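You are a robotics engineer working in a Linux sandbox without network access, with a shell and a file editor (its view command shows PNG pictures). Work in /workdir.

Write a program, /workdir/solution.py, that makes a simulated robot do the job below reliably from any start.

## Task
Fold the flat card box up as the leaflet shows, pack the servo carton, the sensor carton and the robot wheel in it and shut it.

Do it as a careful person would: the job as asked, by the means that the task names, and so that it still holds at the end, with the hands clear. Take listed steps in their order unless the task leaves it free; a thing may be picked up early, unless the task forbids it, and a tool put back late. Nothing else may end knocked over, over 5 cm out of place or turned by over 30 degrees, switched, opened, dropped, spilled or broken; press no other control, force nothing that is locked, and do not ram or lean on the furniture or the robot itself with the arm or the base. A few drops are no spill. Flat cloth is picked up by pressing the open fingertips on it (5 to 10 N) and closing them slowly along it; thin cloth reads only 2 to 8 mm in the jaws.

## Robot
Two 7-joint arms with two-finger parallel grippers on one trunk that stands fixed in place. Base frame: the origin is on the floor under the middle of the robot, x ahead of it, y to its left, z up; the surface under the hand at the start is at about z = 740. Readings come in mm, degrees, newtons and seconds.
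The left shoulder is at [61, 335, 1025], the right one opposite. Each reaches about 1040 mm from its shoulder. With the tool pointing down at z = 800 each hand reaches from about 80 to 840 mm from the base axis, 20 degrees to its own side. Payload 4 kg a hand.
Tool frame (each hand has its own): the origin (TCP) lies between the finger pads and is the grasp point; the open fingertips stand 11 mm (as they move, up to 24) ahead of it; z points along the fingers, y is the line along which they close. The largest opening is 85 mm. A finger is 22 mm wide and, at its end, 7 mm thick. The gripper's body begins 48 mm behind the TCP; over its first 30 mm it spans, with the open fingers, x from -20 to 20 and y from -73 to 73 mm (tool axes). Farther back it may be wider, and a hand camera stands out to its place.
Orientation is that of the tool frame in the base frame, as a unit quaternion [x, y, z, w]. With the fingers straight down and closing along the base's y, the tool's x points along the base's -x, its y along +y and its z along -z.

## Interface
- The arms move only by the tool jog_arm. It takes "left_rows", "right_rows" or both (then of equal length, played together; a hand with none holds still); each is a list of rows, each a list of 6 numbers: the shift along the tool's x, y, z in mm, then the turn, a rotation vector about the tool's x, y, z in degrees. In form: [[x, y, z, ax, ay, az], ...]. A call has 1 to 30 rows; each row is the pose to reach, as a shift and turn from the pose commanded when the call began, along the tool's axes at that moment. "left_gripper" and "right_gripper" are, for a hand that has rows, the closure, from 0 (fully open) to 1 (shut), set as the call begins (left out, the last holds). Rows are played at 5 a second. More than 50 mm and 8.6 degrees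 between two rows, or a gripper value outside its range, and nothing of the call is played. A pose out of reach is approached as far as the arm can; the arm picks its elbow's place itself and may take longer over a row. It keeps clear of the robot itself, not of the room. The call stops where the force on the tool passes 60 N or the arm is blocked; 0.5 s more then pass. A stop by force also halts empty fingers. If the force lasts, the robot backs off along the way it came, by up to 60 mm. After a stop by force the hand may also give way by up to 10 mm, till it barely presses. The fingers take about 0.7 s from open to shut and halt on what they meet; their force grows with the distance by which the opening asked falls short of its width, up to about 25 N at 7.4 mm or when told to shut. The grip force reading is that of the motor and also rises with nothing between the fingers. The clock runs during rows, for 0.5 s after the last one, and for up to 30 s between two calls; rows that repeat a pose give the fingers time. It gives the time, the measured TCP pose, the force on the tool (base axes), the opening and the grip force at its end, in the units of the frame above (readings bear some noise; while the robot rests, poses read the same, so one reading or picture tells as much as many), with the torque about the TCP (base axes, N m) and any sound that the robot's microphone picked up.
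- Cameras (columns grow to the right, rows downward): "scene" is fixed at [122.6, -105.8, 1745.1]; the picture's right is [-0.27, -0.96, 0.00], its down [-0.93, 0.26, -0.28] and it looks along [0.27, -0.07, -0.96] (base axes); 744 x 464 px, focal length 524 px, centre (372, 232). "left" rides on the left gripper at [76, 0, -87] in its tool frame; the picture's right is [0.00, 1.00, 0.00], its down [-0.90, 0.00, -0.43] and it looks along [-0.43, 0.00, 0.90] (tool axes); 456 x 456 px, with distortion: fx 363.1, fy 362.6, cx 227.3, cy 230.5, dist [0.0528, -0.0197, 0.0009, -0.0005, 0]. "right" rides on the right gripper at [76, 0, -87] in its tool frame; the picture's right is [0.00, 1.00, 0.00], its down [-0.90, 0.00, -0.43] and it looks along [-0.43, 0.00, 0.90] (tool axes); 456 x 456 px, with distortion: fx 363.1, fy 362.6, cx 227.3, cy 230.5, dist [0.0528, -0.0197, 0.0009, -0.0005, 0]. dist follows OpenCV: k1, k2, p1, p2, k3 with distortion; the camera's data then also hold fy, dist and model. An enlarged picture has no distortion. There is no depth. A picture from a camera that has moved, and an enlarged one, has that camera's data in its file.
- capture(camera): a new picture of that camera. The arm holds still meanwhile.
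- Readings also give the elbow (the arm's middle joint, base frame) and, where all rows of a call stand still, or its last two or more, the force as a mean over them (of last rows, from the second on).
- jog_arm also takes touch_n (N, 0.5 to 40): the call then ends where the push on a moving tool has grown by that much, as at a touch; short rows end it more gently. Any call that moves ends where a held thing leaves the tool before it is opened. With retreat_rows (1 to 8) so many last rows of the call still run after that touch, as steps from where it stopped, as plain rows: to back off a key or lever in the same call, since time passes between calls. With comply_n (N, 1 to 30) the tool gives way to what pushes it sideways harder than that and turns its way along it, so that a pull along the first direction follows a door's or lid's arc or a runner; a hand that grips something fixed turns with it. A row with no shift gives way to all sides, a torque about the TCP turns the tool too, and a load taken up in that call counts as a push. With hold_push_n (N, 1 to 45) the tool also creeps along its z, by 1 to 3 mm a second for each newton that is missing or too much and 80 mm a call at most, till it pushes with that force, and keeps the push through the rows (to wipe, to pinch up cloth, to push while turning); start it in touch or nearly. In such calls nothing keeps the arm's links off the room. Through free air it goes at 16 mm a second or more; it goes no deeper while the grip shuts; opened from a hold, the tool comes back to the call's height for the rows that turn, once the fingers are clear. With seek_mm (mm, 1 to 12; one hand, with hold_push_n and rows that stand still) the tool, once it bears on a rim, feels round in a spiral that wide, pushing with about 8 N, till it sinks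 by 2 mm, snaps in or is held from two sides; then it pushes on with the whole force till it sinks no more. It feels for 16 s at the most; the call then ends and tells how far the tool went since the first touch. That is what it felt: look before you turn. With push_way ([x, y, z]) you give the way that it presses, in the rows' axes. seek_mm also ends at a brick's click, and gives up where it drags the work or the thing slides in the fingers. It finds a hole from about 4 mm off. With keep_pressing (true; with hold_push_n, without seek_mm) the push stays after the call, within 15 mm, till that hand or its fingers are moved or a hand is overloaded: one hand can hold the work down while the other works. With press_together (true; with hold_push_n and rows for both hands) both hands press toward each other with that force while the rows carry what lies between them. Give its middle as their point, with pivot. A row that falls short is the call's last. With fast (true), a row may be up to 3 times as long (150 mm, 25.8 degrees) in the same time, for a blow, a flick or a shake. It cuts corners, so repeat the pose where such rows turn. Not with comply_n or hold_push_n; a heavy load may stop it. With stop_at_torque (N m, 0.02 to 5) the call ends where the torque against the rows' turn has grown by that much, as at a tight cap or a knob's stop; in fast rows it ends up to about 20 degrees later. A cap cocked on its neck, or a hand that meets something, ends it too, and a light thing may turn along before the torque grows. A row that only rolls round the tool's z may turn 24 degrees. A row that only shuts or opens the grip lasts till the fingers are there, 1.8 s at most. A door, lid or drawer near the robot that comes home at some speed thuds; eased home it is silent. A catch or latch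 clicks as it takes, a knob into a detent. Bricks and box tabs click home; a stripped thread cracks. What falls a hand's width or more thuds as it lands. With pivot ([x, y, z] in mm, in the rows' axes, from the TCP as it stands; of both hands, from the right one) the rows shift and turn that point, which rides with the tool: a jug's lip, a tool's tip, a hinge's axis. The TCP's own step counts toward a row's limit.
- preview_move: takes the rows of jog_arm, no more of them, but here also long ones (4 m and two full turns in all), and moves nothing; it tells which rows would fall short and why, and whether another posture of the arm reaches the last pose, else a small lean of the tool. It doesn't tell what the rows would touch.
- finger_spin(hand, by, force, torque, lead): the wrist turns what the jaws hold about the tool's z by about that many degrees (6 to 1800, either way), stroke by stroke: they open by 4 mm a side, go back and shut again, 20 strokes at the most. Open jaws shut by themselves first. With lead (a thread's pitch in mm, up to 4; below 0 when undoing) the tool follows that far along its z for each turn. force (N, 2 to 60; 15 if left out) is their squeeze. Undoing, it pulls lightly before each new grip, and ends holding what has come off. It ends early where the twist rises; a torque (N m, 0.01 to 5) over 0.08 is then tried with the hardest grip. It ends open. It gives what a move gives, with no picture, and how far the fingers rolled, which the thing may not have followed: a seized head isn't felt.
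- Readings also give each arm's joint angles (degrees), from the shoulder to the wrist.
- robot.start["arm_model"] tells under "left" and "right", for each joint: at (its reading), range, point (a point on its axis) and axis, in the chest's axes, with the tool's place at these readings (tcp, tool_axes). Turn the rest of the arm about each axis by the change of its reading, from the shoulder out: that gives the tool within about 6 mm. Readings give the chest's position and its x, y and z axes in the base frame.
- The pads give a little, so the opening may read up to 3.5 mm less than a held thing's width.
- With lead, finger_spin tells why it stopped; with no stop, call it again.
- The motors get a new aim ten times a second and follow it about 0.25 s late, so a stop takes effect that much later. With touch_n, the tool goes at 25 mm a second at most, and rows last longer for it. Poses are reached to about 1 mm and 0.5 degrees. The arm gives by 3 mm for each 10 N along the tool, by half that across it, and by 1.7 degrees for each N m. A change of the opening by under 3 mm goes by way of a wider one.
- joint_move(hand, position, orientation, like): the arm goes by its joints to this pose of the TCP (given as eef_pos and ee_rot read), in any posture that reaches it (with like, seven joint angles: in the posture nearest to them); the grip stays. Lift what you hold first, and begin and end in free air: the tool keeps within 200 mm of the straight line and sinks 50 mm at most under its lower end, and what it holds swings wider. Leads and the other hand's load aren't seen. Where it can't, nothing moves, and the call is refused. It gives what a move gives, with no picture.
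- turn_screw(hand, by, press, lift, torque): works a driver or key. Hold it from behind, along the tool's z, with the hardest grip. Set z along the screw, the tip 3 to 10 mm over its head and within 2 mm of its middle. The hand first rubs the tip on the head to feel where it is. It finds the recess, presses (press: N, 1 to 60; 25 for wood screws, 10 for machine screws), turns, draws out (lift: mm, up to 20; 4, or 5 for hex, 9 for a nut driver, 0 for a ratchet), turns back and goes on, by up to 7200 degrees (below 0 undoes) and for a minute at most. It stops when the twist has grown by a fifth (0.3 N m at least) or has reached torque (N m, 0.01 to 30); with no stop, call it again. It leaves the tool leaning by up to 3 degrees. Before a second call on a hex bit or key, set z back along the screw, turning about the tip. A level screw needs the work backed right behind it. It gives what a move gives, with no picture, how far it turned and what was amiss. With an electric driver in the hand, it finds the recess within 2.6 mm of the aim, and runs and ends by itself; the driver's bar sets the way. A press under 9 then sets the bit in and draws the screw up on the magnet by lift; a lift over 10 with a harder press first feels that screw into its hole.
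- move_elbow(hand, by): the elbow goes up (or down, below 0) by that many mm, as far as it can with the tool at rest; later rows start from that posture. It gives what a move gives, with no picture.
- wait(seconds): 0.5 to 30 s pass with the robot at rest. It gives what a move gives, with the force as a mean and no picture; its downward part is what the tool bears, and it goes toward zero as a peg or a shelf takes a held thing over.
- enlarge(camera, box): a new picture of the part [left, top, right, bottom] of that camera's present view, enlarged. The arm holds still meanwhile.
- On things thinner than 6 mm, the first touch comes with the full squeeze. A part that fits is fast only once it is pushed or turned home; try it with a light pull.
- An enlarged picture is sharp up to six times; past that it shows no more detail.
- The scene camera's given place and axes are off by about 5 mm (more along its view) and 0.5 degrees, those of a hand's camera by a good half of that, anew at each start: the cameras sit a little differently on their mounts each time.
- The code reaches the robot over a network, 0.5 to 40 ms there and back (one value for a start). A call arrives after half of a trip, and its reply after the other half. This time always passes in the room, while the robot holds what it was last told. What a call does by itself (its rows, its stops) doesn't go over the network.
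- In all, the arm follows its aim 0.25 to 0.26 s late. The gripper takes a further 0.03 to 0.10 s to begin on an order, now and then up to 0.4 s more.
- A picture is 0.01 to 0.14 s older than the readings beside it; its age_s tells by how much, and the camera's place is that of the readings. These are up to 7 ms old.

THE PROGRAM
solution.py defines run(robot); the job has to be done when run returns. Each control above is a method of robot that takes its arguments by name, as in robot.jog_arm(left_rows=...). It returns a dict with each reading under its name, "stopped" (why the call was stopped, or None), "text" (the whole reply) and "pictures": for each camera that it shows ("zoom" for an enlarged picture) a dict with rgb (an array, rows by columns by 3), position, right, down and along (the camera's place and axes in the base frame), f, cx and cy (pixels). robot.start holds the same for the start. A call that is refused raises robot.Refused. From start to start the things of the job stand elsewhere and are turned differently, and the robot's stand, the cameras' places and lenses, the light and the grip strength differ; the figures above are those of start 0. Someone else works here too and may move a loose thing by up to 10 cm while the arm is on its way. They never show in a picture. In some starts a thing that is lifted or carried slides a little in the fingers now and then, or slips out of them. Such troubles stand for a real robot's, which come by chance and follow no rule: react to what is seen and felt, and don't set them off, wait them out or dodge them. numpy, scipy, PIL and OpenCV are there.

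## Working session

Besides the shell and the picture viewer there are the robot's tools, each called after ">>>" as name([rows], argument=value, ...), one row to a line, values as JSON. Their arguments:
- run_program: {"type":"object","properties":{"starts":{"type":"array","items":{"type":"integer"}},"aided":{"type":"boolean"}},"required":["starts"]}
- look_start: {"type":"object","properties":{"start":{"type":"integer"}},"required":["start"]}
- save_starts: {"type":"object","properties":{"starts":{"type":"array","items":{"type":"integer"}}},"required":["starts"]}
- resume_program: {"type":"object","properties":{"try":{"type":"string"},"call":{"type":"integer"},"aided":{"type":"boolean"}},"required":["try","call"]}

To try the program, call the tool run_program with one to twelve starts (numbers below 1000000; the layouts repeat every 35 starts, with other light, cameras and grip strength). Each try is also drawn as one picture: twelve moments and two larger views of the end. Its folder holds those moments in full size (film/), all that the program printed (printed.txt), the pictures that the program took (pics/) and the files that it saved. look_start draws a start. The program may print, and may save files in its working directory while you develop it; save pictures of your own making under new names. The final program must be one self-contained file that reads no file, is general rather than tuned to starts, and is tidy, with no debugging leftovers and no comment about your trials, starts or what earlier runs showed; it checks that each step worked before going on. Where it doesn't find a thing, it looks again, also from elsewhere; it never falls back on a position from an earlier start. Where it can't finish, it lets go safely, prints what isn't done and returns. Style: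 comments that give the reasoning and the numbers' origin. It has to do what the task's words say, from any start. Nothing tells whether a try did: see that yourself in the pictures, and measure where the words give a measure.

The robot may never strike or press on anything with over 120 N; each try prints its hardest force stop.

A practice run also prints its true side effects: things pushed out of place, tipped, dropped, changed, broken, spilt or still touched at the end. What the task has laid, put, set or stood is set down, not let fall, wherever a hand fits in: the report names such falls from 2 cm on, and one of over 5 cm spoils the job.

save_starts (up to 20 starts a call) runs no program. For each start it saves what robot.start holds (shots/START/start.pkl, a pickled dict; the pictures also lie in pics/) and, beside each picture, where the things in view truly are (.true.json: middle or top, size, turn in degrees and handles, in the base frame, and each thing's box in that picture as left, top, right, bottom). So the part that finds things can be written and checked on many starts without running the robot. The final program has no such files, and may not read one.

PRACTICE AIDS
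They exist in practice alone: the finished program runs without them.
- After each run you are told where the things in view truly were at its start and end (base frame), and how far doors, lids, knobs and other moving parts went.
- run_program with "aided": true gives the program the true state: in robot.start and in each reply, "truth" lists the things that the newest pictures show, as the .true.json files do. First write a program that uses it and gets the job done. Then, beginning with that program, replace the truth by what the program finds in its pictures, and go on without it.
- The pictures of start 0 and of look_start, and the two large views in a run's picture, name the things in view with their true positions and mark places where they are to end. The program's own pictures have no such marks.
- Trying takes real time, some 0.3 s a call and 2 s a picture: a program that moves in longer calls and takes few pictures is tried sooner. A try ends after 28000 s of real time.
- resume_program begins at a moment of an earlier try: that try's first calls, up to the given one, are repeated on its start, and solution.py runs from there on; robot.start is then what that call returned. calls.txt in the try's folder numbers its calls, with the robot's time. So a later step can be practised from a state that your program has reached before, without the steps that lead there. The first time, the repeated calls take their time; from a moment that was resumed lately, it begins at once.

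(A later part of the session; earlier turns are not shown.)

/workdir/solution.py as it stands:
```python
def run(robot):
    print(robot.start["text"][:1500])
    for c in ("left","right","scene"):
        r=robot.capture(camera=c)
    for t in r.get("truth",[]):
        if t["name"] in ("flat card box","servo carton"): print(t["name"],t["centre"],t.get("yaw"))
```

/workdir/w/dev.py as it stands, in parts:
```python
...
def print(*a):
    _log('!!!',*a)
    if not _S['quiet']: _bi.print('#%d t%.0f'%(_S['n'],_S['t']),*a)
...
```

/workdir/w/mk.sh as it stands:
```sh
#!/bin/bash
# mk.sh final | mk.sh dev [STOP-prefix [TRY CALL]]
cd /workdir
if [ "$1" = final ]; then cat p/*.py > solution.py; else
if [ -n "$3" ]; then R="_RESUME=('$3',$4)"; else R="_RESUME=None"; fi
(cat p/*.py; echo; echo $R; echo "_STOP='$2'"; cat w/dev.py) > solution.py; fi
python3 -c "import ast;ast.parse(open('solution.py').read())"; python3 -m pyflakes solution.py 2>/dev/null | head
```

>>> resume_program(try="053_start3521", call=64, aided=true)

```text
start 3521: the program ran to its end; ended at 141 s after 3 calls; force stops 1, the hardest at 60 N; side effects: kit box inner is still touched; kit box flap is still touched; picture: runs/055_start3521/film.png
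truly, at the start (base frame, mm): flat card box middle [338.0, -14.0, 741.0], turned -170.0 degrees; servo carton middle [277.0, 245.0, 752.0], turned 92.0 degrees; flat card box inside top [338.0, -16.0, 743.0], turned -170.0 degrees; sensor carton middle [542.0, -19.0, 750.0], turned -9.0 degrees; robot wheel middle [503.0, 182.0, 750.0], turned -135.0 degrees; flat card box left back ear middle [474.0, -99.0, 741.0], turned to 0.0 degrees (shut 90.0, open 0.0); flat card box left lid wing middle [483.0, -206.0, 741.0], turned to 0.0 degrees (shut 90.0, open 0.0); flat card box back wall middle [358.0, -121.0, 741.0], turned to -0.0 degrees (shut 90.0, open 0.0); flat card box lid middle [376.0, -222.0, 741.0], turned to 0.0 degrees (shut 90.0, open 0.0); flat card box left side middle [454.0, 7.0, 741.0], turned to 0.0 degrees (shut 90.0, open 0.0); flat card box lid flap middle [394.0, -319.0, 741.0], turned to 0.0 degrees (shut 90.0, open 0.0); box leaflet middle [722.0, -146.0, 873.0], turned -93.0 degrees; flat card box left front ear middle [434.0, 113.0, 741.0], turned to -0.0 degrees (shut 90.0, open 0.0); flat card box right lid wing middle [271.0, -245.0, 741.0], turned to 0.0 degrees (shut 90.0, open 0.0); flat card box right back ear middle [241.0, -142.0, 741.0], turned to 0.0 degrees (shut 90.0, open 0.0); flat card box right side middle [222.0, -36.0, 741.0], turned to -0.0 degrees (shut 90.0, open 0.0)
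truly, at the end (base frame, mm): flat card box middle [358.0, -4.0, 742.0], turned -173.0 degrees; servo carton middle [277.0, 245.0, 752.0], turned 92.0 degrees; flat card box inside top [358.0, -6.0, 743.0], turned -173.0 degrees; sensor carton middle [647.0, 235.0, 750.0], turned -1.0 degrees; robot wheel middle [723.0, 236.0, 750.0], turned -135.0 degrees; flat card box lid flap middle [396.0, -311.0, 741.0], turned to 0.0 degrees (shut 90.0, open 0.0); flat card box inner wall middle [337.0, 162.0, 741.0], turned to 0.3 degrees (shut 90.0, open 0.0); flat card box wall top middle [341.0, 133.0, 742.0], turned to -0.3 degrees (shut 90.0, open 0.0); flat card box front wall middle [344.0, 103.0, 742.0], turned to 0.0 degrees (shut 90.0, open 0.0); flat card box lid middle [383.0, -214.0, 741.0], turned to -0.0 degrees (shut 90.0, open 0.0); flat card box left front ear middle [461.0, 117.0, 742.0], turned to 0.0 degrees (shut 90.0, open 0.0); flat card box right lid wing middle [277.0, -230.0, 742.0], turned to 0.0 degrees (shut 90.0, open 0.0); flat card box left lid wing middle [491.0, -204.0, 742.0], turned to 0.1 degrees (shut 90.0, open 0.0); flat card box right front ear middle [227.0, 88.0, 742.0], turned to 0.0 degrees (shut 90.0, open 0.0); flat card box left side middle [475.0, 11.0, 742.0], turned to 0.0 degrees (shut 90.0, open 0.0); flat card box back wall middle [371.0, -111.0, 742.0], turned to 0.0 degrees (shut 90.0, open 0.0)
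truly, parts that move: flat card box left back ear turns from 90 (shut) to 0 (open) degrees: 0 at the start, 0 to 0 on the way, 0 at the end; flat card box left lid wing turns from 90 (shut) to 0 (open) degrees: 0 at the start, 0 to 0.1 on the way, 0.1 at the end; flat card box back wall turns from 90 (shut) to 0 (open) degrees: -0 at the start, -0 to -0 on the way, 0 at the end; flat card box lid turns from 90 (shut) to 0 (open) degrees: 0 at the start, 0 to 0 on the way, -0 at the end; flat card box left side turns from 90 (shut) to 0 (open) degrees: 0 at the start, 0 to 0 on the way, 0 at the end; flat card box lid flap turns from 90 (shut) to 0 (open) degrees: 0 at the start, 0 to 0 on the way, 0 at the end; flat card box left front ear turns from 90 (shut) to 0 (open) degrees: -0 at the start, -0 to -0 on the way, 0 at the end; flat card box right lid wing turns from 90 (shut) to 0 (open) degrees: 0 at the start, 0 to 0 on the way, 0 at the end
time: 140.9
left_eef_pos: [348.7, 165.7, 767.1]
left_ee_rot: [0.707, 0.708, -0.002, -0.001]
left_ft_force: [-0.4, -0.3, 1.2]
left_ft_torque: [-0.01, -0.02, 0.03]
left_gripper_width: 0.0
left_gripper_force: 14.4
left_joint angles: [21.5, 34.5, -10.4, 127.5, 17.4, 19.4, -136.7]
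left_elbow: [285.0, 247.5, 1373.0]
right_eef_pos: [395.2, -310.5, 766.8]
right_ee_rot: [-0.705, 0.71, -0.002, 0.001]
right_ft_force: [-0.5, -0.3, 1.2]
right_ft_torque: [0.03, 0.04, 0.0]
right_gripper_width: 0.0
right_gripper_force: 10.8
right_joint angles: [-3.4, 34.4, -8.8, 127.2, 15.7, 19.1, -109.2]
right_elbow: [296.8, -345.3, 1370.8]
left joints allow a turn about the tool's z of: [360.0, -130.0]
right joints allow a turn about the tool's z of: [150.0, -340.0]
chest position: [-0.1, 0.1, 1024.9]
chest axes: [[1.0, 0.0, 0.0001], [0.0, 1.0, 0.0], [-0.0001, 0.0, 1.0]]
stops so far: 1, the hardest at 60 N
stopped in row 13 (left hand): the force on the tool passed its limit at 60 N (the readings are from after the stop); the commanded pose is now the measured one
flat card box [358.0, -4.0, 742.0] -173.0
servo carton [277.0, 245.0, 752.0] 92.0
```

```bash
cd /workdir && w/mk.sh dev "fold the sides"; grep -h "slide<" runs/05[12]*/log.txt | grep -o "L\[[^]]*\] F\[[^]]*\] w0 R\[[^]]*\] F\[[^]]*\]" | python3 -c "
import sys,re,numpy as np
A=np.array([[float(x) for x in re.findall(r'-?\d+\.\d*',l)] for l in sys.stdin]); A=A[A[:,5]>8]
print(len(A)); print(np.percentile(A[:,[2,5,8,11]],[0,10,50,90,100],axis=0))"
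```

```text
133
[[-0.3 10.   2.1 14.9]
 [ 2.3 16.7  2.3 16.8]
 [ 2.4 18.1  2.5 18.6]
 [ 2.6 19.5  2.6 20.4]
 [ 2.8 21.5  2.9 23.4]]
```

>>> run_program(starts=[3521,56], aided=true)

```text
start 3521: the program ran to its end; ended at 170 s after 81 calls; force stops 0; side effects: none; picture: runs/056_start3521/film.png
truly, at the start (base frame, mm): flat card box middle [338.0, -14.0, 741.0], turned -170.0 degrees; servo carton middle [277.0, 245.0, 752.0], turned 92.0 degrees; flat card box inside top [338.0, -16.0, 743.0], turned -170.0 degrees; sensor carton middle [542.0, -19.0, 750.0], turned -9.0 degrees; robot wheel middle [503.0, 182.0, 750.0], turned -135.0 degrees; flat card box left back ear middle [474.0, -99.0, 741.0], turned to 0.0 degrees (shut 90.0, open 0.0); flat card box left lid wing middle [483.0, -206.0, 741.0], turned to 0.0 degrees (shut 90.0, open 0.0); flat card box back wall middle [358.0, -121.0, 741.0], turned to -0.0 degrees (shut 90.0, open 0.0); flat card box lid middle [376.0, -222.0, 741.0], turned to 0.0 degrees (shut 90.0, open 0.0); flat card box left side middle [454.0, 7.0, 741.0], turned to 0.0 degrees (shut 90.0, open 0.0); flat card box lid flap middle [394.0, -319.0, 741.0], turned to 0.0 degrees (shut 90.0, open 0.0); box leaflet middle [722.0, -146.0, 873.0], turned -93.0 degrees; flat card box left front ear middle [434.0, 113.0, 741.0], turned to -0.0 degrees (shut 90.0, open 0.0); flat card box right lid wing middle [271.0, -245.0, 741.0], turned to 0.0 degrees (shut 90.0, open 0.0); flat card box right back ear middle [241.0, -142.0, 741.0], turned to 0.0 degrees (shut 90.0, open 0.0); flat card box right side middle [222.0, -36.0, 741.0], turned to -0.0 degrees (shut 90.0, open 0.0)
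truly, at the end (base frame, mm): flat card box middle [394.0, 13.0, 742.0], turned -179.0 degrees; servo carton middle [277.0, 245.0, 752.0], turned 92.0 degrees; flat card box inside top [394.0, 12.0, 743.0], turned -179.0 degrees; sensor carton middle [644.0, 230.0, 750.0], turned -30.0 degrees; robot wheel middle [723.0, 236.0, 750.0], turned -134.0 degrees; flat card box front wall middle [393.0, 122.0, 742.0], turned to -0.0 degrees (shut 90.0, open 0.0); flat card box lid middle [397.0, -198.0, 742.0], turned to 0.0 degrees (shut 90.0, open 0.0); flat card box wall top middle [392.0, 151.0, 742.0], turned to -0.1 degrees (shut 90.0, open 0.0); flat card box inner wall middle [392.0, 181.0, 742.0], turned to 0.1 degrees (shut 90.0, open 0.0); flat card box lid flap middle [399.0, -296.0, 741.0], turned to -0.0 degrees (shut 90.0, open 0.0); flat card box right lid wing middle [290.0, -203.0, 742.0], turned to 0.0 degrees (shut 90.0, open 0.0); flat card box left lid wing middle [505.0, -200.0, 742.0], turned to 0.0 degrees (shut 90.0, open 0.0); flat card box right front ear middle [275.0, 119.0, 742.0], turned to 0.0 degrees (shut 90.0, open 0.0); flat card box left front ear middle [511.0, 123.0, 742.0], turned to 0.0 degrees (shut 90.0, open 0.0); flat card box back wall middle [396.0, -95.0, 741.0], turned to 0.0 degrees (shut 90.0, open 0.0); flat card box right side middle [276.0, 12.0, 742.0], turned to 0.0 degrees (shut 90.0, open 0.0)
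truly, parts that move: flat card box left back ear turns from 90 (shut) to 0 (open) degrees: 0 at the start, 0 to 0 on the way, 0 at the end; flat card box left lid wing turns from 90 (shut) to 0 (open) degrees: 0 at the start, 0 to 0 on the way, 0 at the end; flat card box back wall turns from 90 (shut) to 0 (open) degrees: -0 at the start, -0 to -0 on the way, 0 at the end; flat card box lid turns from 90 (shut) to 0 (open) degrees: 0 at the start, 0 to 0 on the way, 0 at the end; flat card box left side turns from 90 (shut) to 0 (open) degrees: 0 at the start, 0 to 0 on the way, 0 at the end; flat card box lid flap turns from 90 (shut) to 0 (open) degrees: 0 at the start, -0.1 to 0 on the way, -0 at the end; flat card box left front ear turns from 90 (shut) to 0 (open) degrees: -0 at the start, -0 to -0 on the way, 0 at the end; flat card box right lid wing turns from 90 (shut) to 0 (open) degrees: 0 at the start, 0 to 0 on the way, 0 at the end

start 56: the program ran to its end; ended at 158 s after 81 calls; force stops 0; side effects: none; picture: runs/056_start56/film.png
truly, at the start (base frame, mm): flat card box middle [338.0, -15.0, 741.0], turned -170.0 degrees; servo carton middle [278.0, 245.0, 752.0], turned 92.0 degrees; flat card box inside top [338.0, -16.0, 743.0], turned -170.0 degrees; sensor carton middle [542.0, -19.0, 750.0], turned -10.0 degrees; robot wheel middle [503.0, 182.0, 750.0], turned -135.0 degrees; box leaflet middle [722.0, -146.0, 873.0], turned -93.0 degrees; flat card box left back ear middle [473.0, -99.0, 741.0], turned to 0.0 degrees (shut 90.0, open 0.0); flat card box left lid wing middle [482.0, -206.0, 741.0], turned to 0.0 degrees (shut 90.0, open 0.0); flat card box left side middle [454.0, 7.0, 741.0], turned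 to 0.0 degrees (shut 90.0, open 0.0); flat card box back wall middle [358.0, -121.0, 741.0], turned to -0.0 degrees (shut 90.0, open 0.0); flat card box lid middle [376.0, -222.0, 741.0], turned to 0.0 degrees (shut 90.0, open 0.0); flat card box left front ear middle [435.0, 113.0, 741.0], turned to -0.0 degrees (shut 90.0, open 0.0); flat card box lid flap middle [394.0, -319.0, 741.0], turned to 0.0 degrees (shut 90.0, open 0.0); flat card box inner wall middle [308.0, 150.0, 741.0], turned to -0.0 degrees (shut 90.0, open 0.0); flat card box wall top middle [313.0, 121.0, 741.0], turned to -0.0 degrees (shut 90.0, open 0.0); flat card box right lid wing middle [271.0, -245.0, 741.0], turned to 0.0 degrees (shut 90.0, open 0.0)
truly, at the end (base frame, mm): flat card box middle [393.0, 13.0, 742.0], turned -179.0 degrees; servo carton middle [278.0, 245.0, 752.0], turned 92.0 degrees; flat card box inside top [393.0, 11.0, 743.0], turned -179.0 degrees; sensor carton middle [700.0, 156.0, 750.0], turned 0.0 degrees; robot wheel middle [716.0, 235.0, 750.0], turned -135.0 degrees; flat card box front wall middle [391.0, 121.0, 742.0], turned to 0.0 degrees (shut 90.0, open 0.0); flat card box lid middle [396.0, -198.0, 742.0], turned to 0.0 degrees (shut 90.0, open 0.0); flat card box wall top middle [391.0, 151.0, 742.0], turned to -0.1 degrees (shut 90.0, open 0.0); flat card box inner wall middle [390.0, 181.0, 742.0], turned to 0.1 degrees (shut 90.0, open 0.0); flat card box lid flap middle [398.0, -297.0, 742.0], turned to -0.0 degrees (shut 90.0, open 0.0); flat card box right lid wing middle [289.0, -203.0, 742.0], turned to 0.0 degrees (shut 90.0, open 0.0); flat card box left lid wing middle [504.0, -200.0, 742.0], turned to 0.0 degrees (shut 90.0, open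 0.0); flat card box right front ear middle [273.0, 119.0, 742.0], turned to 0.0 degrees (shut 90.0, open 0.0); flat card box left front ear middle [509.0, 122.0, 742.0], turned to 0.0 degrees (shut 90.0, open 0.0); flat card box back wall middle [395.0, -95.0, 741.0], turned to -0.0 degrees (shut 90.0, open 0.0); flat card box right side middle [275.0, 11.0, 742.0], turned to -0.0 degrees (shut 90.0, open 0.0)
truly, parts that move: flat card box left back ear turns from 90 (shut) to 0 (open) degrees: 0 at the start, 0 to 0 on the way, 0 at the end; flat card box left lid wing turns from 90 (shut) to 0 (open) degrees: 0 at the start, 0 to 0 on the way, 0 at the end; flat card box left side turns from 90 (shut) to 0 (open) degrees: 0 at the start, 0 to 0 on the way, 0 at the end; flat card box back wall turns from 90 (shut) to 0 (open) degrees: -0 at the start, -0 to -0 on the way, -0 at the end; flat card box lid turns from 90 (shut) to 0 (open) degrees: 0 at the start, 0 to 0 on the way, 0 at the end; flat card box left front ear turns from 90 (shut) to 0 (open) degrees: -0 at the start, -0 to -0 on the way, 0 at the end; flat card box lid flap turns from 90 (shut) to 0 (open) degrees: 0 at the start, 0 to 0 on the way, -0 at the end; flat card box inner wall turns from 90 (shut) to 0 (open) degrees: -0 at the start, -0 to 0.3 on the way, 0.1 at the end
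```

```bash
cd /workdir; ls; ls runs | tail -20
```

```text
p
pics
runs
shots
solution.py
start0
w
052_start64
052_start67
052_start68
052_start69
053_start3500
053_start3502
053_start3506
053_start3515
053_start3517
053_start3519
053_start3521
053_start3522
053_start3523
053_start3525
053_start3527
053_start3531
054_start3521
055_start3521
056_start3521
056_start56
```

```bash
cd /workdir; cp w/final_v1.py solution.py; ls runs/053_start3515 runs/053_start3515/film; ls runs/053_start3515/pics | wc -l; ls runs/053_start3515/pics | tail -30; cat runs/053_start3515/printed.txt; cat runs/053_start3523/printed.txt
```

```text
runs/053_start3515:
calls.txt
film
film.png
pics
printed.txt
solution.py

runs/053_start3515/film:
00_0s.png
01_46s.png
02_73s.png
03_108s.png
04_150s.png
05_197s.png
06_262s.png
07_326s.png
08_404s.png
09_573s.png
10_718s.png
11_891s.png
126
398_right.json
398_right.png
403_left.json
403_left.png
412_left.json
412_left.png
417_left.json
417_left.png
418_right.json
418_right.png
423_left.json
423_left.png
432_left.json
432_left.png
437_left.json
437_left.png
438_right.json
438_right.png
443_left.json
443_left.png
452_left.json
452_left.png
456_left.json
456_left.png
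457_right.json
457_right.png
481_left.json
481_left.png
482_right.json
482_right.png
Trying to pack the parts: stopped in row 11 (left hand): the held thing left the tool; the commanded pose is now the measured one.
The box is folded, packed and shut.
Trying to fold the wings in: the finger does not find the card's edge.
The box is folded, packed and shut.
```

```bash
cd /workdir; wc -l solution.py; sed -n 1,420p solution.py
```

```text
1649 solution.py
"""Fold a flat card mailer box, pack two cartons and a wheel in it, and shut the lid.

The job goes like this:
  1. Look over the table, set aside the parts that are in the way, and slide the flat blank to a
     place where both arms reach all of it.
  2. Fold it in the leaflet's order. One shut gripper pins the card down while the other works as
     a finger. Card springs back to a little over half of the angle it was bent to, so a panel that
     has to stand upright by itself is first bent nearly flat the other way.
  3. Pack the three parts, swing the lid over, tuck its flap in and press it shut.

Lengths are in mm, angles in degrees, forces in N. The box frame has its origin on the table under
the middle of the box's floor; x runs across the blank, y toward the lid, z up. At the working
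place +x is the side near the robot, the left hand has the front end and the right hand the lid.
"""
import re
from collections import namedtuple
from contextlib import contextmanager
from functools import partial

import cv2
import numpy as np
from scipy.optimize import least_squares
from scipy.spatial.transform import Rotation

TABLE_Z = 740.0  # height of the table top, from the task
CARD = 3.0       # thickness of the card; the creases hinge in its middle


class Snag(Exception):
    """One go at a step went wrong; the step may be tried again."""


# ---------------------------------------------------------------- small geometry

def vec(*values):
    return np.array(values, float)


def heading(degrees):
    """Cosine and sine of an angle, as a vector."""
    return vec(np.cos(np.radians(degrees)), np.sin(np.radians(degrees)))


def wrap(degrees):
    return (degrees + 180.0) % 360.0 - 180.0


def excess(values):
    """Sum of the positive values along the last axis."""
    return np.maximum(values, 0).sum(axis=-1)


def turn(axis, degrees):
    """Rotation matrix about an axis."""
    axis = np.asarray(axis, float)
    return cv2.Rodrigues(axis / np.linalg.norm(axis) * np.radians(degrees))[0]


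def placed(points, pose):
    """Points (x, y) of a thing's own frame, for the thing at pose (x, y, yaw) or at many poses."""
    (px, py), (x, y, yaw) = np.asarray(points, float).T, np.moveaxis(np.asarray(pose, float), -1, 0)[..., None]
    c, s = heading(yaw)
    return np.stack([x + c * px - s * py, y + s * px + c * py], axis=-1)


def gap(pose, other):
    """How far apart two poses of the box are; a degree moves its ends by about 3 mm."""
    return max(np.linalg.norm(pose[:2] - other[:2]), 3 * abs(wrap(pose[2] - other[2])))


def rectangle(x0, x1, y0, y1):
    return np.array([(x0, y0), (x1, y0), (x1, y1), (x0, y1)], float)


def filled(shape, polygons):
    """Mask of polygons given in pixels, drawn to a sixteenth of a pixel."""
    mask = np.zeros(shape, np.uint8)
    for polygon in polygons:
        cv2.fillPoly(mask, [np.round(np.clip(polygon, -4000, 4000) * 16).astype(np.int32)], 1, shift=4)
    return mask


def morphed(mask, operation, size):
    """A mask opened, closed, grown or shrunk by a square of this size."""
    return cv2.morphologyEx(mask.astype(np.uint8), operation, np.ones((size, size), np.uint8))


# ---------------------------------------------------------------- the box and the parts

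# Creases and edges of the blank in the box frame, measured on top views of it.
HALF_WIDTH = 91.5   # floor's middle to the side creases
HALF_DEPTH = 81.5   # floor's middle to the front and back creases
WALL = 53.2         # height of a wall, crease to crease
WALL_TOP = WALL + CARD
EAR_CREASE = 78.2
FRONT_EDGE = 192.0  # floor's middle to the inner wall's free edge, between its tabs
LID_CREASE = HALF_DEPTH + WALL
LID_HALF_WIDTH = 87.3
FLAP_CREASE = 287.7
WING = 44.4         # crease to free edge
FLAP = 44.8


def blank_panels():
    """name: (parent, a point of the crease, the way from there to the free edge, outline)."""
    def mirrored(half):
        return np.array(half + [(-x, y) for x, y in half[::-1]], float)

    side = np.array([(91.5, -78.5), (144.7, -78.5), (144.7, 78.5), (91.5, 78.5)])
    ear = np.array([(94.5, 78.2), (142.5, 78.2), (142.5, 118), (132.5, 137.7), (94.5, 137.7)])
    wing = np.array([(87.3, 141), (96, 142.5), (105, 148.5), (114, 158), (123, 172), (131.7, 190),
                     (131.7, 264), (87.3, 281)])
    panels = {
        "floor": (None, None, None, mirrored([(91.5, -81.5), (91.5, 81.5)])),
        "front wall": ("floor", (0, -HALF_DEPTH), (0, -1), mirrored([(92.7, -81.5), (92.7, -134.7)])),
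        "wall top": ("front wall", (0, -134.7), (0, -1), mirrored([(88.5, -134.7), (88.5, -141.4)])),
        "inner wall": ("wall top", (0, -141.4), (0, -1), mirrored(
            [(88.5, -141.4), (85.5, -192), (67, -192), (66, -195), (34, -195), (33, -192)])),
        "back wall": ("floor", (0, HALF_DEPTH), (0, 1), mirrored([(91.5, 81.5), (91.5, 134.7)])),
        "lid": ("back wall", (0, LID_CREASE), (0, 1), mirrored([(87.3, 134.7), (87.3, 287.7)])),
        "flap": ("lid", (0, FLAP_CREASE), (0, 1), mirrored([(82.3, 287.7), (70.5, 332.5)])),
    }
    for name, sx in (("near", 1), ("far", -1)):
        panels[f"{name} side"] = ("floor", (sx * HALF_WIDTH, 0), (sx, 0), side * (sx, 1))
        panels[f"{name} wing"] = ("lid", (sx * LID_HALF_WIDTH, 0), (sx, 0), wing * (sx, 1))
        for end, sy in (("back", 1), ("front", -1)):
            panels[f"{name} {end} ear"] = (f"{name} side", (0, sy * EAR_CREASE), (0, sy), ear * (sx, sy))
    return panels


PANELS = blank_panels()
FLAT_BLANK = [outline for _, _, _, outline in PANELS.values()]

# Length, width and height of the parts, measured on pictures of them.
PARTS = {"servo carton": (58.0, 44.0, 24.0), "sensor carton": (62.0, 36.0, 20.0),
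         "robot wheel": (55.0, 55.0, 20.0)}
WHEEL = "robot wheel"
HUB_RADIUS = 21.0  # the wheel is found by its yellow hub; its tyre is as dark as a shadow


def edge_samples(outline, spacing=7.0):
    """Points along an outline, each with a second one 1 mm on and a third on the card's face."""
    rows = []
    for a, b in zip(outline, np.roll(outline, -1, axis=0)):
        length = np.linalg.norm(b - a)
        for s in np.arange(spacing / 2, length - 2, spacing):
            p, q = a + (b - a) * s / length, a + (b - a) * (s + 1) / length
            rows.append([(*p, CARD / 2), (*q, CARD / 2), (*p, CARD)])
    return np.array(rows)


EDGE_SAMPLES = {name: edge_samples(panel[3]) for name, panel in PANELS.items()}


class Box:
    """What is known of the box: its place, the angle of each crease (0 = flat), and its tilt.

    Tilt is the angle by which the whole box is rocked back about the floor's back crease.
    """

    def __init__(self, pose):
        self.state = dict.fromkeys([*PANELS, "tilt"], 0.0)
        self.state.update(x=pose[0], y=pose[1], yaw=pose[2])

    @property
    def pose(self):
        return vec(self.state["x"], self.state["y"], self.state["yaw"])

    @property
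    def origin(self):
        return vec(self.state["x"], self.state["y"], TABLE_Z)

    @property
    def axes(self):
        return turn((0, 0, 1), self.state["yaw"])

    def frames(self, changes=()):
        """For each panel the rotation and shift from the flat blank to the base frame."""
        state = {**self.state, **dict(changes)}

        def hinged(frame, point, way, angle):
            rotation, pivot = turn((way[1], -way[0], 0), angle), vec(*point, CARD / 2)
            return frame[0] @ rotation, frame[0] @ (pivot - rotation @ pivot) + frame[1]

        lying = turn((0, 0, 1), state["yaw"]), vec(state["x"], state["y"], TABLE_Z)
        frames = {"floor": hinged(lying, (0, HALF_DEPTH), (0, -1), state["tilt"])}
        for name, (parent, point, way, _) in PANELS.items():
            if parent:
                frames[name] = hinged(frames[parent], point, way, state[name])
        return frames

    def outlines(self, changes=()):
        return [np.insert(PANELS[name][3], 2, CARD / 2, axis=1) @ rotation.T + shift
                for name, (rotation, shift) in self.frames(changes).items()]

    def raised(self):
        """The outlines of the panels that do not lie on the table, by name."""
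        return {name: outline for name, outline in zip(PANELS, self.outlines()) if outline[:, 2].max() > TABLE_Z + 10}

    def edges(self, changes=()):
        return np.concatenate([EDGE_SAMPLES[name] @ rotation.T + shift
                               for name, (rotation, shift) in self.frames(changes).items()])


# ---------------------------------------------------------------- seeing

CELL = 4.0                    # size of a cell of the table map
MAP_CORNER = vec(-100, -900)  # the map covers all that the arms can reach ahead of the robot
MAP_SHAPE = (380, 320)        # rows run along y, columns along x
MAP_POINTS = np.dstack(np.meshgrid(np.arange(MAP_SHAPE[1]), np.arange(MAP_SHAPE[0]))) * CELL + MAP_CORNER


def on_map(polygons):
    """Mask of the map's cells under polygons of the base frame."""
    return filled(MAP_SHAPE, [(polygon[:, :2] - MAP_CORNER) / CELL for polygon in polygons]) > 0


def distance_to(mask):
    """For each cell of the map, the distance to the nearest cell of the mask."""
    return np.minimum(cv2.distanceTransform((~mask).astype(np.uint8), cv2.DIST_L2, 5), 1000) * CELL


def read_map(values, points):
    cells = np.round((np.asarray(points)[..., :2] - MAP_CORNER) / CELL).astype(int)
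    return values[np.clip(cells[..., 1], 0, MAP_SHAPE[0] - 1), np.clip(cells[..., 0], 0, MAP_SHAPE[1] - 1)]


class View:
    """One picture, freed of lens distortion and sorted by colour.

    mount is the camera's error on its mount: a shift along its own axes, then a turn about them.
    The views of a camera share that array, so they all gain when it is corrected.
    """

    def __init__(self, picture, camera, mount):
        self.camera, self.mount = camera, mount
        self.place = np.array(picture["position"], float)
        self.axes = np.array([picture["right"], picture["down"], picture["along"]], float)
        self.lens = np.array([[picture["f"], 0, picture["cx"]],
                              [0, picture.get("fy", picture["f"]), picture["cy"]], [0, 0, 1]], float)
        rgb = np.ascontiguousarray(picture["rgb"])
        if picture.get("dist") is not None:
            rgb = cv2.undistort(rgb, self.lens, np.array(picture["dist"], float))
        self.shape = rgb.shape[:2]
        self.sort_colours(cv2.GaussianBlur(rgb.astype(np.float32), (0, 0), 0.7))

    def sort_colours(self, rgb):
        # Log ratios of the channels do not change with shade, and a colour cast only shifts them,
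        # so they are taken relative to the green table. Card then lies at (0.43, 0.22); white, grey
        # and the floor have a second ratio under 0.1; the three parts lie far out on three sides.
        log = np.log(rgb + 3)
        red, green = log[..., 0] - log[..., 1], log[..., 1] - log[..., 2]
        lit = rgb.max(axis=2) > 30
        greenish = lit & (red - 0.7 * green < -0.22) & (green > -0.05) & (green < 0.35)
        seen = greenish.mean() > 0.01
        red = red - (np.median(red[greenish]) if seen else -0.22)
        green = green - (np.median(green[greenish]) if seen else 0.15)
        self.table = lit & (abs(red) < 0.13) & (abs(green) < 0.15)
        self.card = lit & (red > 0.32) & (red < 0.7) & (green > 0.12) & (green < 0.6) & (red - green < 0.33)
        # How strongly a pixel has each part's colour: 0 is white, at (0.21, -0.1), and from 1 on it is sure.
        self.tints = {"servo carton": (lit & (red < 0.26)) * (-0.1 - green) / 0.28,
                      "sensor carton": (lit & (red > 0.25) & (green > -0.3)) * (red - green - 0.31) / 0.31,
                      WHEEL: (lit & (red > 0.15) & (red < 0.6)) * (green + 0.1) / 0.85}
        # +1 on card, -1 on the table and on other bright things, in between on the blurred border
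        # of card and table, and 0 on what is dark, like the fingers, which may hide card.
        bright = rgb.max(axis=2) > 0.6 * np.median(rgb.max(axis=2)[greenish if seen else lit])
        border = lit & (morphed(self.card, cv2.MORPH_DILATE, 5) & morphed(self.table, cv2.MORPH_DILATE, 5) > 0)
        self.cardness = np.where(self.card | self.table | border, np.clip((red - 0.23) / 0.18, -1, 1),
                                 -1.0 * bright).astype(np.float32)

    def pose(self, change=0.0):
        """The camera's true place and axes."""
        mount = self.mount + change
        return self.place + mount[:3] @ self.axes, cv2.Rodrigues(np.radians(mount[3:]))[0] @ self.axes

    def project(self, points, change=0.0):
        place, axes = self.pose(change)
        rays = (points - place) @ axes.T @ self.lens.T
        return rays[..., :2] / np.maximum(rays[..., 2:], 1.0)

    def cast(self, pixels, z):
        """Where the rays through these pixels meet a level plane."""
        place, axes = self.pose()
        rays = np.insert(np.asarray(pixels, float), 2, 1, axis=-1) @ np.linalg.inv(self.lens).T @ axes
        return (place + rays * (z - place[2]) / rays[..., 2:])[..., :2]

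    @staticmethod
    def read(image, pixels):
        pixels = np.clip(pixels, -99, 9999).astype(np.float32)
        return cv2.remap(image.astype(np.float32), pixels[..., 0], pixels[..., 1], cv2.INTER_LINEAR)

    def from_above(self, image):
        """An image of this view laid on the map of the table."""
        return self.read(image, self.project(np.insert(MAP_POINTS, 2, TABLE_Z, axis=2)))

    def silhouette(self, outlines):
        return filled(self.shape, [self.project(outline) for outline in outlines])

    def match_edges(self, box, reach):
        """Pair the box's expected silhouette with the card's border against the table.

        Gives the edge samples that were found, their outward normals in the picture, and how far
        along its normal each should lie. reach is how far to search, in pixels.
        """
        pixels = self.project(box.edges())
        at, along = pixels[:, 0], pixels[:, 1] - pixels[:, 0]
        normal = along[:, ::-1] * (1, -1) / (np.linalg.norm(along, axis=1, keepdims=True) + 1e-9)

        def across(image, steps):
            return self.read(image, at[:, None] + normal[:, None] * np.asarray(steps)[:, None])

        # On the silhouette there is card to one side and none for a good way to the other.
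        covered = across(self.silhouette(box.outlines()), (-8, -5, -2.5, 2.5, 5, 8)) > 0.5
        outward = (covered[:, 2] & ~covered[:, 3:].any(axis=1)) * 1 - (covered[:, 3] & ~covered[:, :3].any(axis=1))
        normal = normal * outward[:, None]
        steps = np.arange(-reach - 4, reach + 5)
        profile = across(self.cardness, steps)
        inside = sum(profile[:, k:k + 2 * reach + 1] for k in (0, 1, 2)) / 3
        outside = sum(profile[:, k:k + 2 * reach + 1] for k in (6, 7, 8)) / 3
        crossing = (inside > 0.55) & (outside < -0.55)
        best = np.argmax(np.where(crossing, 100 - abs(steps[4:-4]), 0), axis=1)
        found = np.flatnonzero(crossing.any(axis=1) & (outward != 0))
        # Within the nine pixels round a crossing, the share of card says where the border lies.
        window = np.take_along_axis(profile, best[:, None] + np.arange(9), axis=1)
        high, low = window.max(axis=1), window.min(axis=1)
        border = steps[best] - 0.5 + (window - low[:, None]).sum(axis=1) / (high - low + 1e-6)
        thickness = abs(((pixels[:, 2] - at) * normal).sum(axis=1))
        return found, normal[found], ((at * normal).sum(axis=1) + border - thickness)[found]


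def fit_box(box, views, loose=(), calibrate=False):
    """Fit the box's place and the loose angles to the views; with calibrate, the mounts too.

    Gives the share of the expected silhouette's visible border that the fit explains.
    """
    names = ["x", "y", "yaw", *loose]
    cameras = sorted({view.camera for view in views}) if calibrate else []
    mounts = {view.camera: view.mount for view in views}
    # Weak priors keep what no view shows from drifting; the mounts' are the task's tolerances.
    spread = vec(60, 60, 20, *[15] * len(loose), *[3, 3, 3, 0.3, 0.3, 0.3] * len(cameras))
    moved = np.concatenate([np.zeros(len(names))] + [mounts[camera] for camera in cameras])
    for reach in (30, 20, 12, 7, 4, 4):
        pairs = [(view, *view.match_edges(box, reach)) for view in views]

        def split(step):
            return ({name: box.state[name] + s for name, s in zip(names, step)},
                    dict(zip(cameras, step[len(names):].reshape(-1, 6))))

        def misses(step):
            changes, remount = split(step)
            points = box.edges(changes)[:, 0]
            return np.concatenate([
                (view.project(points[found], remount.get(view.camera, 0.0)) * normal).sum(axis=1) - goal
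                for view, found, normal, goal in pairs])

        miss = misses(np.zeros(len(spread)))
        if len(miss) < 20:
            return 0.0
        slope = np.array([(misses(0.01 * unit) - miss) / 0.01 for unit in np.eye(len(spread))]).T
        step = np.zeros(len(spread))
        for _ in range(8):
            # Far misses are other edges and count less; neighbours err alike, hence the 0.25.
            weight = 0.25 / (1 + ((miss + slope @ step) / (reach / 4)) ** 2)
            step = -np.linalg.solve(slope.T * weight @ slope + np.diag(spread ** -2),
                                    slope.T * weight @ miss + moved / spread ** 2)
        changes, remount = split(step)
        box.state.update(changes)
        for camera, change in remount.items():
            mounts[camera] += change
        moved += step
    close = sum(len(view.match_edges(box, 3)[0]) for view in views)
    return close / max(sum(len(view.match_edges(box, 30)[0]) for view in views), 40)


def agreement(box, views, changes=()):
    """Pixels of card less pixels of background inside the box's silhouette."""
    outlines = box.outlines(changes)
    return sum(float((view.cardness * view.silhouette(outlines)).sum()) for view in views)


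def search_box(views, outlines, yaws):
    """The pose at which outlines (box frame) cover most card and least table."""
    evidence = np.clip(sum(view.from_above(view.cardness) for view in views), -1, 1)
    radius = int(350 / CELL)  # the flap's corners are farthest from the box's origin
    best = (-np.inf, None)
    for yaw in yaws:
        stamp = filled((2 * radius + 1,) * 2, [placed(o, vec(0, 0, yaw)) / CELL + radius for o in outlines])
        score = cv2.filter2D(evidence, -1, stamp / np.float32(stamp.sum()), borderType=cv2.BORDER_CONSTANT)
        cell = np.unravel_index(np.argmax(score), MAP_SHAPE)
        if score[cell] > best[0]:
            best = (float(score[cell]), vec(*MAP_POINTS[cell], yaw))
    return best[1]


def part_corners(name, pose):
    """Points whose hull is the coloured part of a carton or of the wheel."""
    length, width, height = PARTS[name]
    if name == WHEEL:
        return np.insert(HUB_RADIUS * heading(np.arange(0, 360, 10)).T + pose[:2], 2, TABLE_Z + height, axis=1)
    base = placed(rectangle(-length / 2, length / 2, -width / 2, width / 2), pose)
    return np.concatenate([np.insert(base, 2, z, axis=1) for z in (TABLE_Z, TABLE_Z + height)])


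def spot_part(view, name):
    """Poses (x, y, yaw of the long side) of the blobs that fit this part, each with its misfit."""
    size, tint = PARTS[name], view.tints[name]
    # Glare washes a part out toward white, so paler blobs are tried too if they have a sure core.
    masks = [morphed(tint > level, cv2.MORPH_CLOSE, 7) for level in (1, 0.5, 0.2)]
    contours = [contour for mask in masks
                for contour in cv2.findContours(mask, cv2.RETR_LIST, cv2.CHAIN_APPROX_SIMPLE)[0]]
    ways = heading(np.arange(0, 360, 7.5))
    spots = []
    for contour in contours:
        area = cv2.contourArea(contour)
        if area < 120 or (filled(view.shape, [contour[:, 0]]) & masks[0]).sum() < 0.1 * area:
            continue
        hull = cv2.convexHull(contour)[:, 0].astype(float)
        middle, (a, b), yaw = cv2.minAreaRect(view.cast(hull, TABLE_Z + size[2]).astype(np.float32))
        if min(a, b) < 22 or max(a, b) > 110:  # plugs and leads have the same colours but are thin
            continue
```

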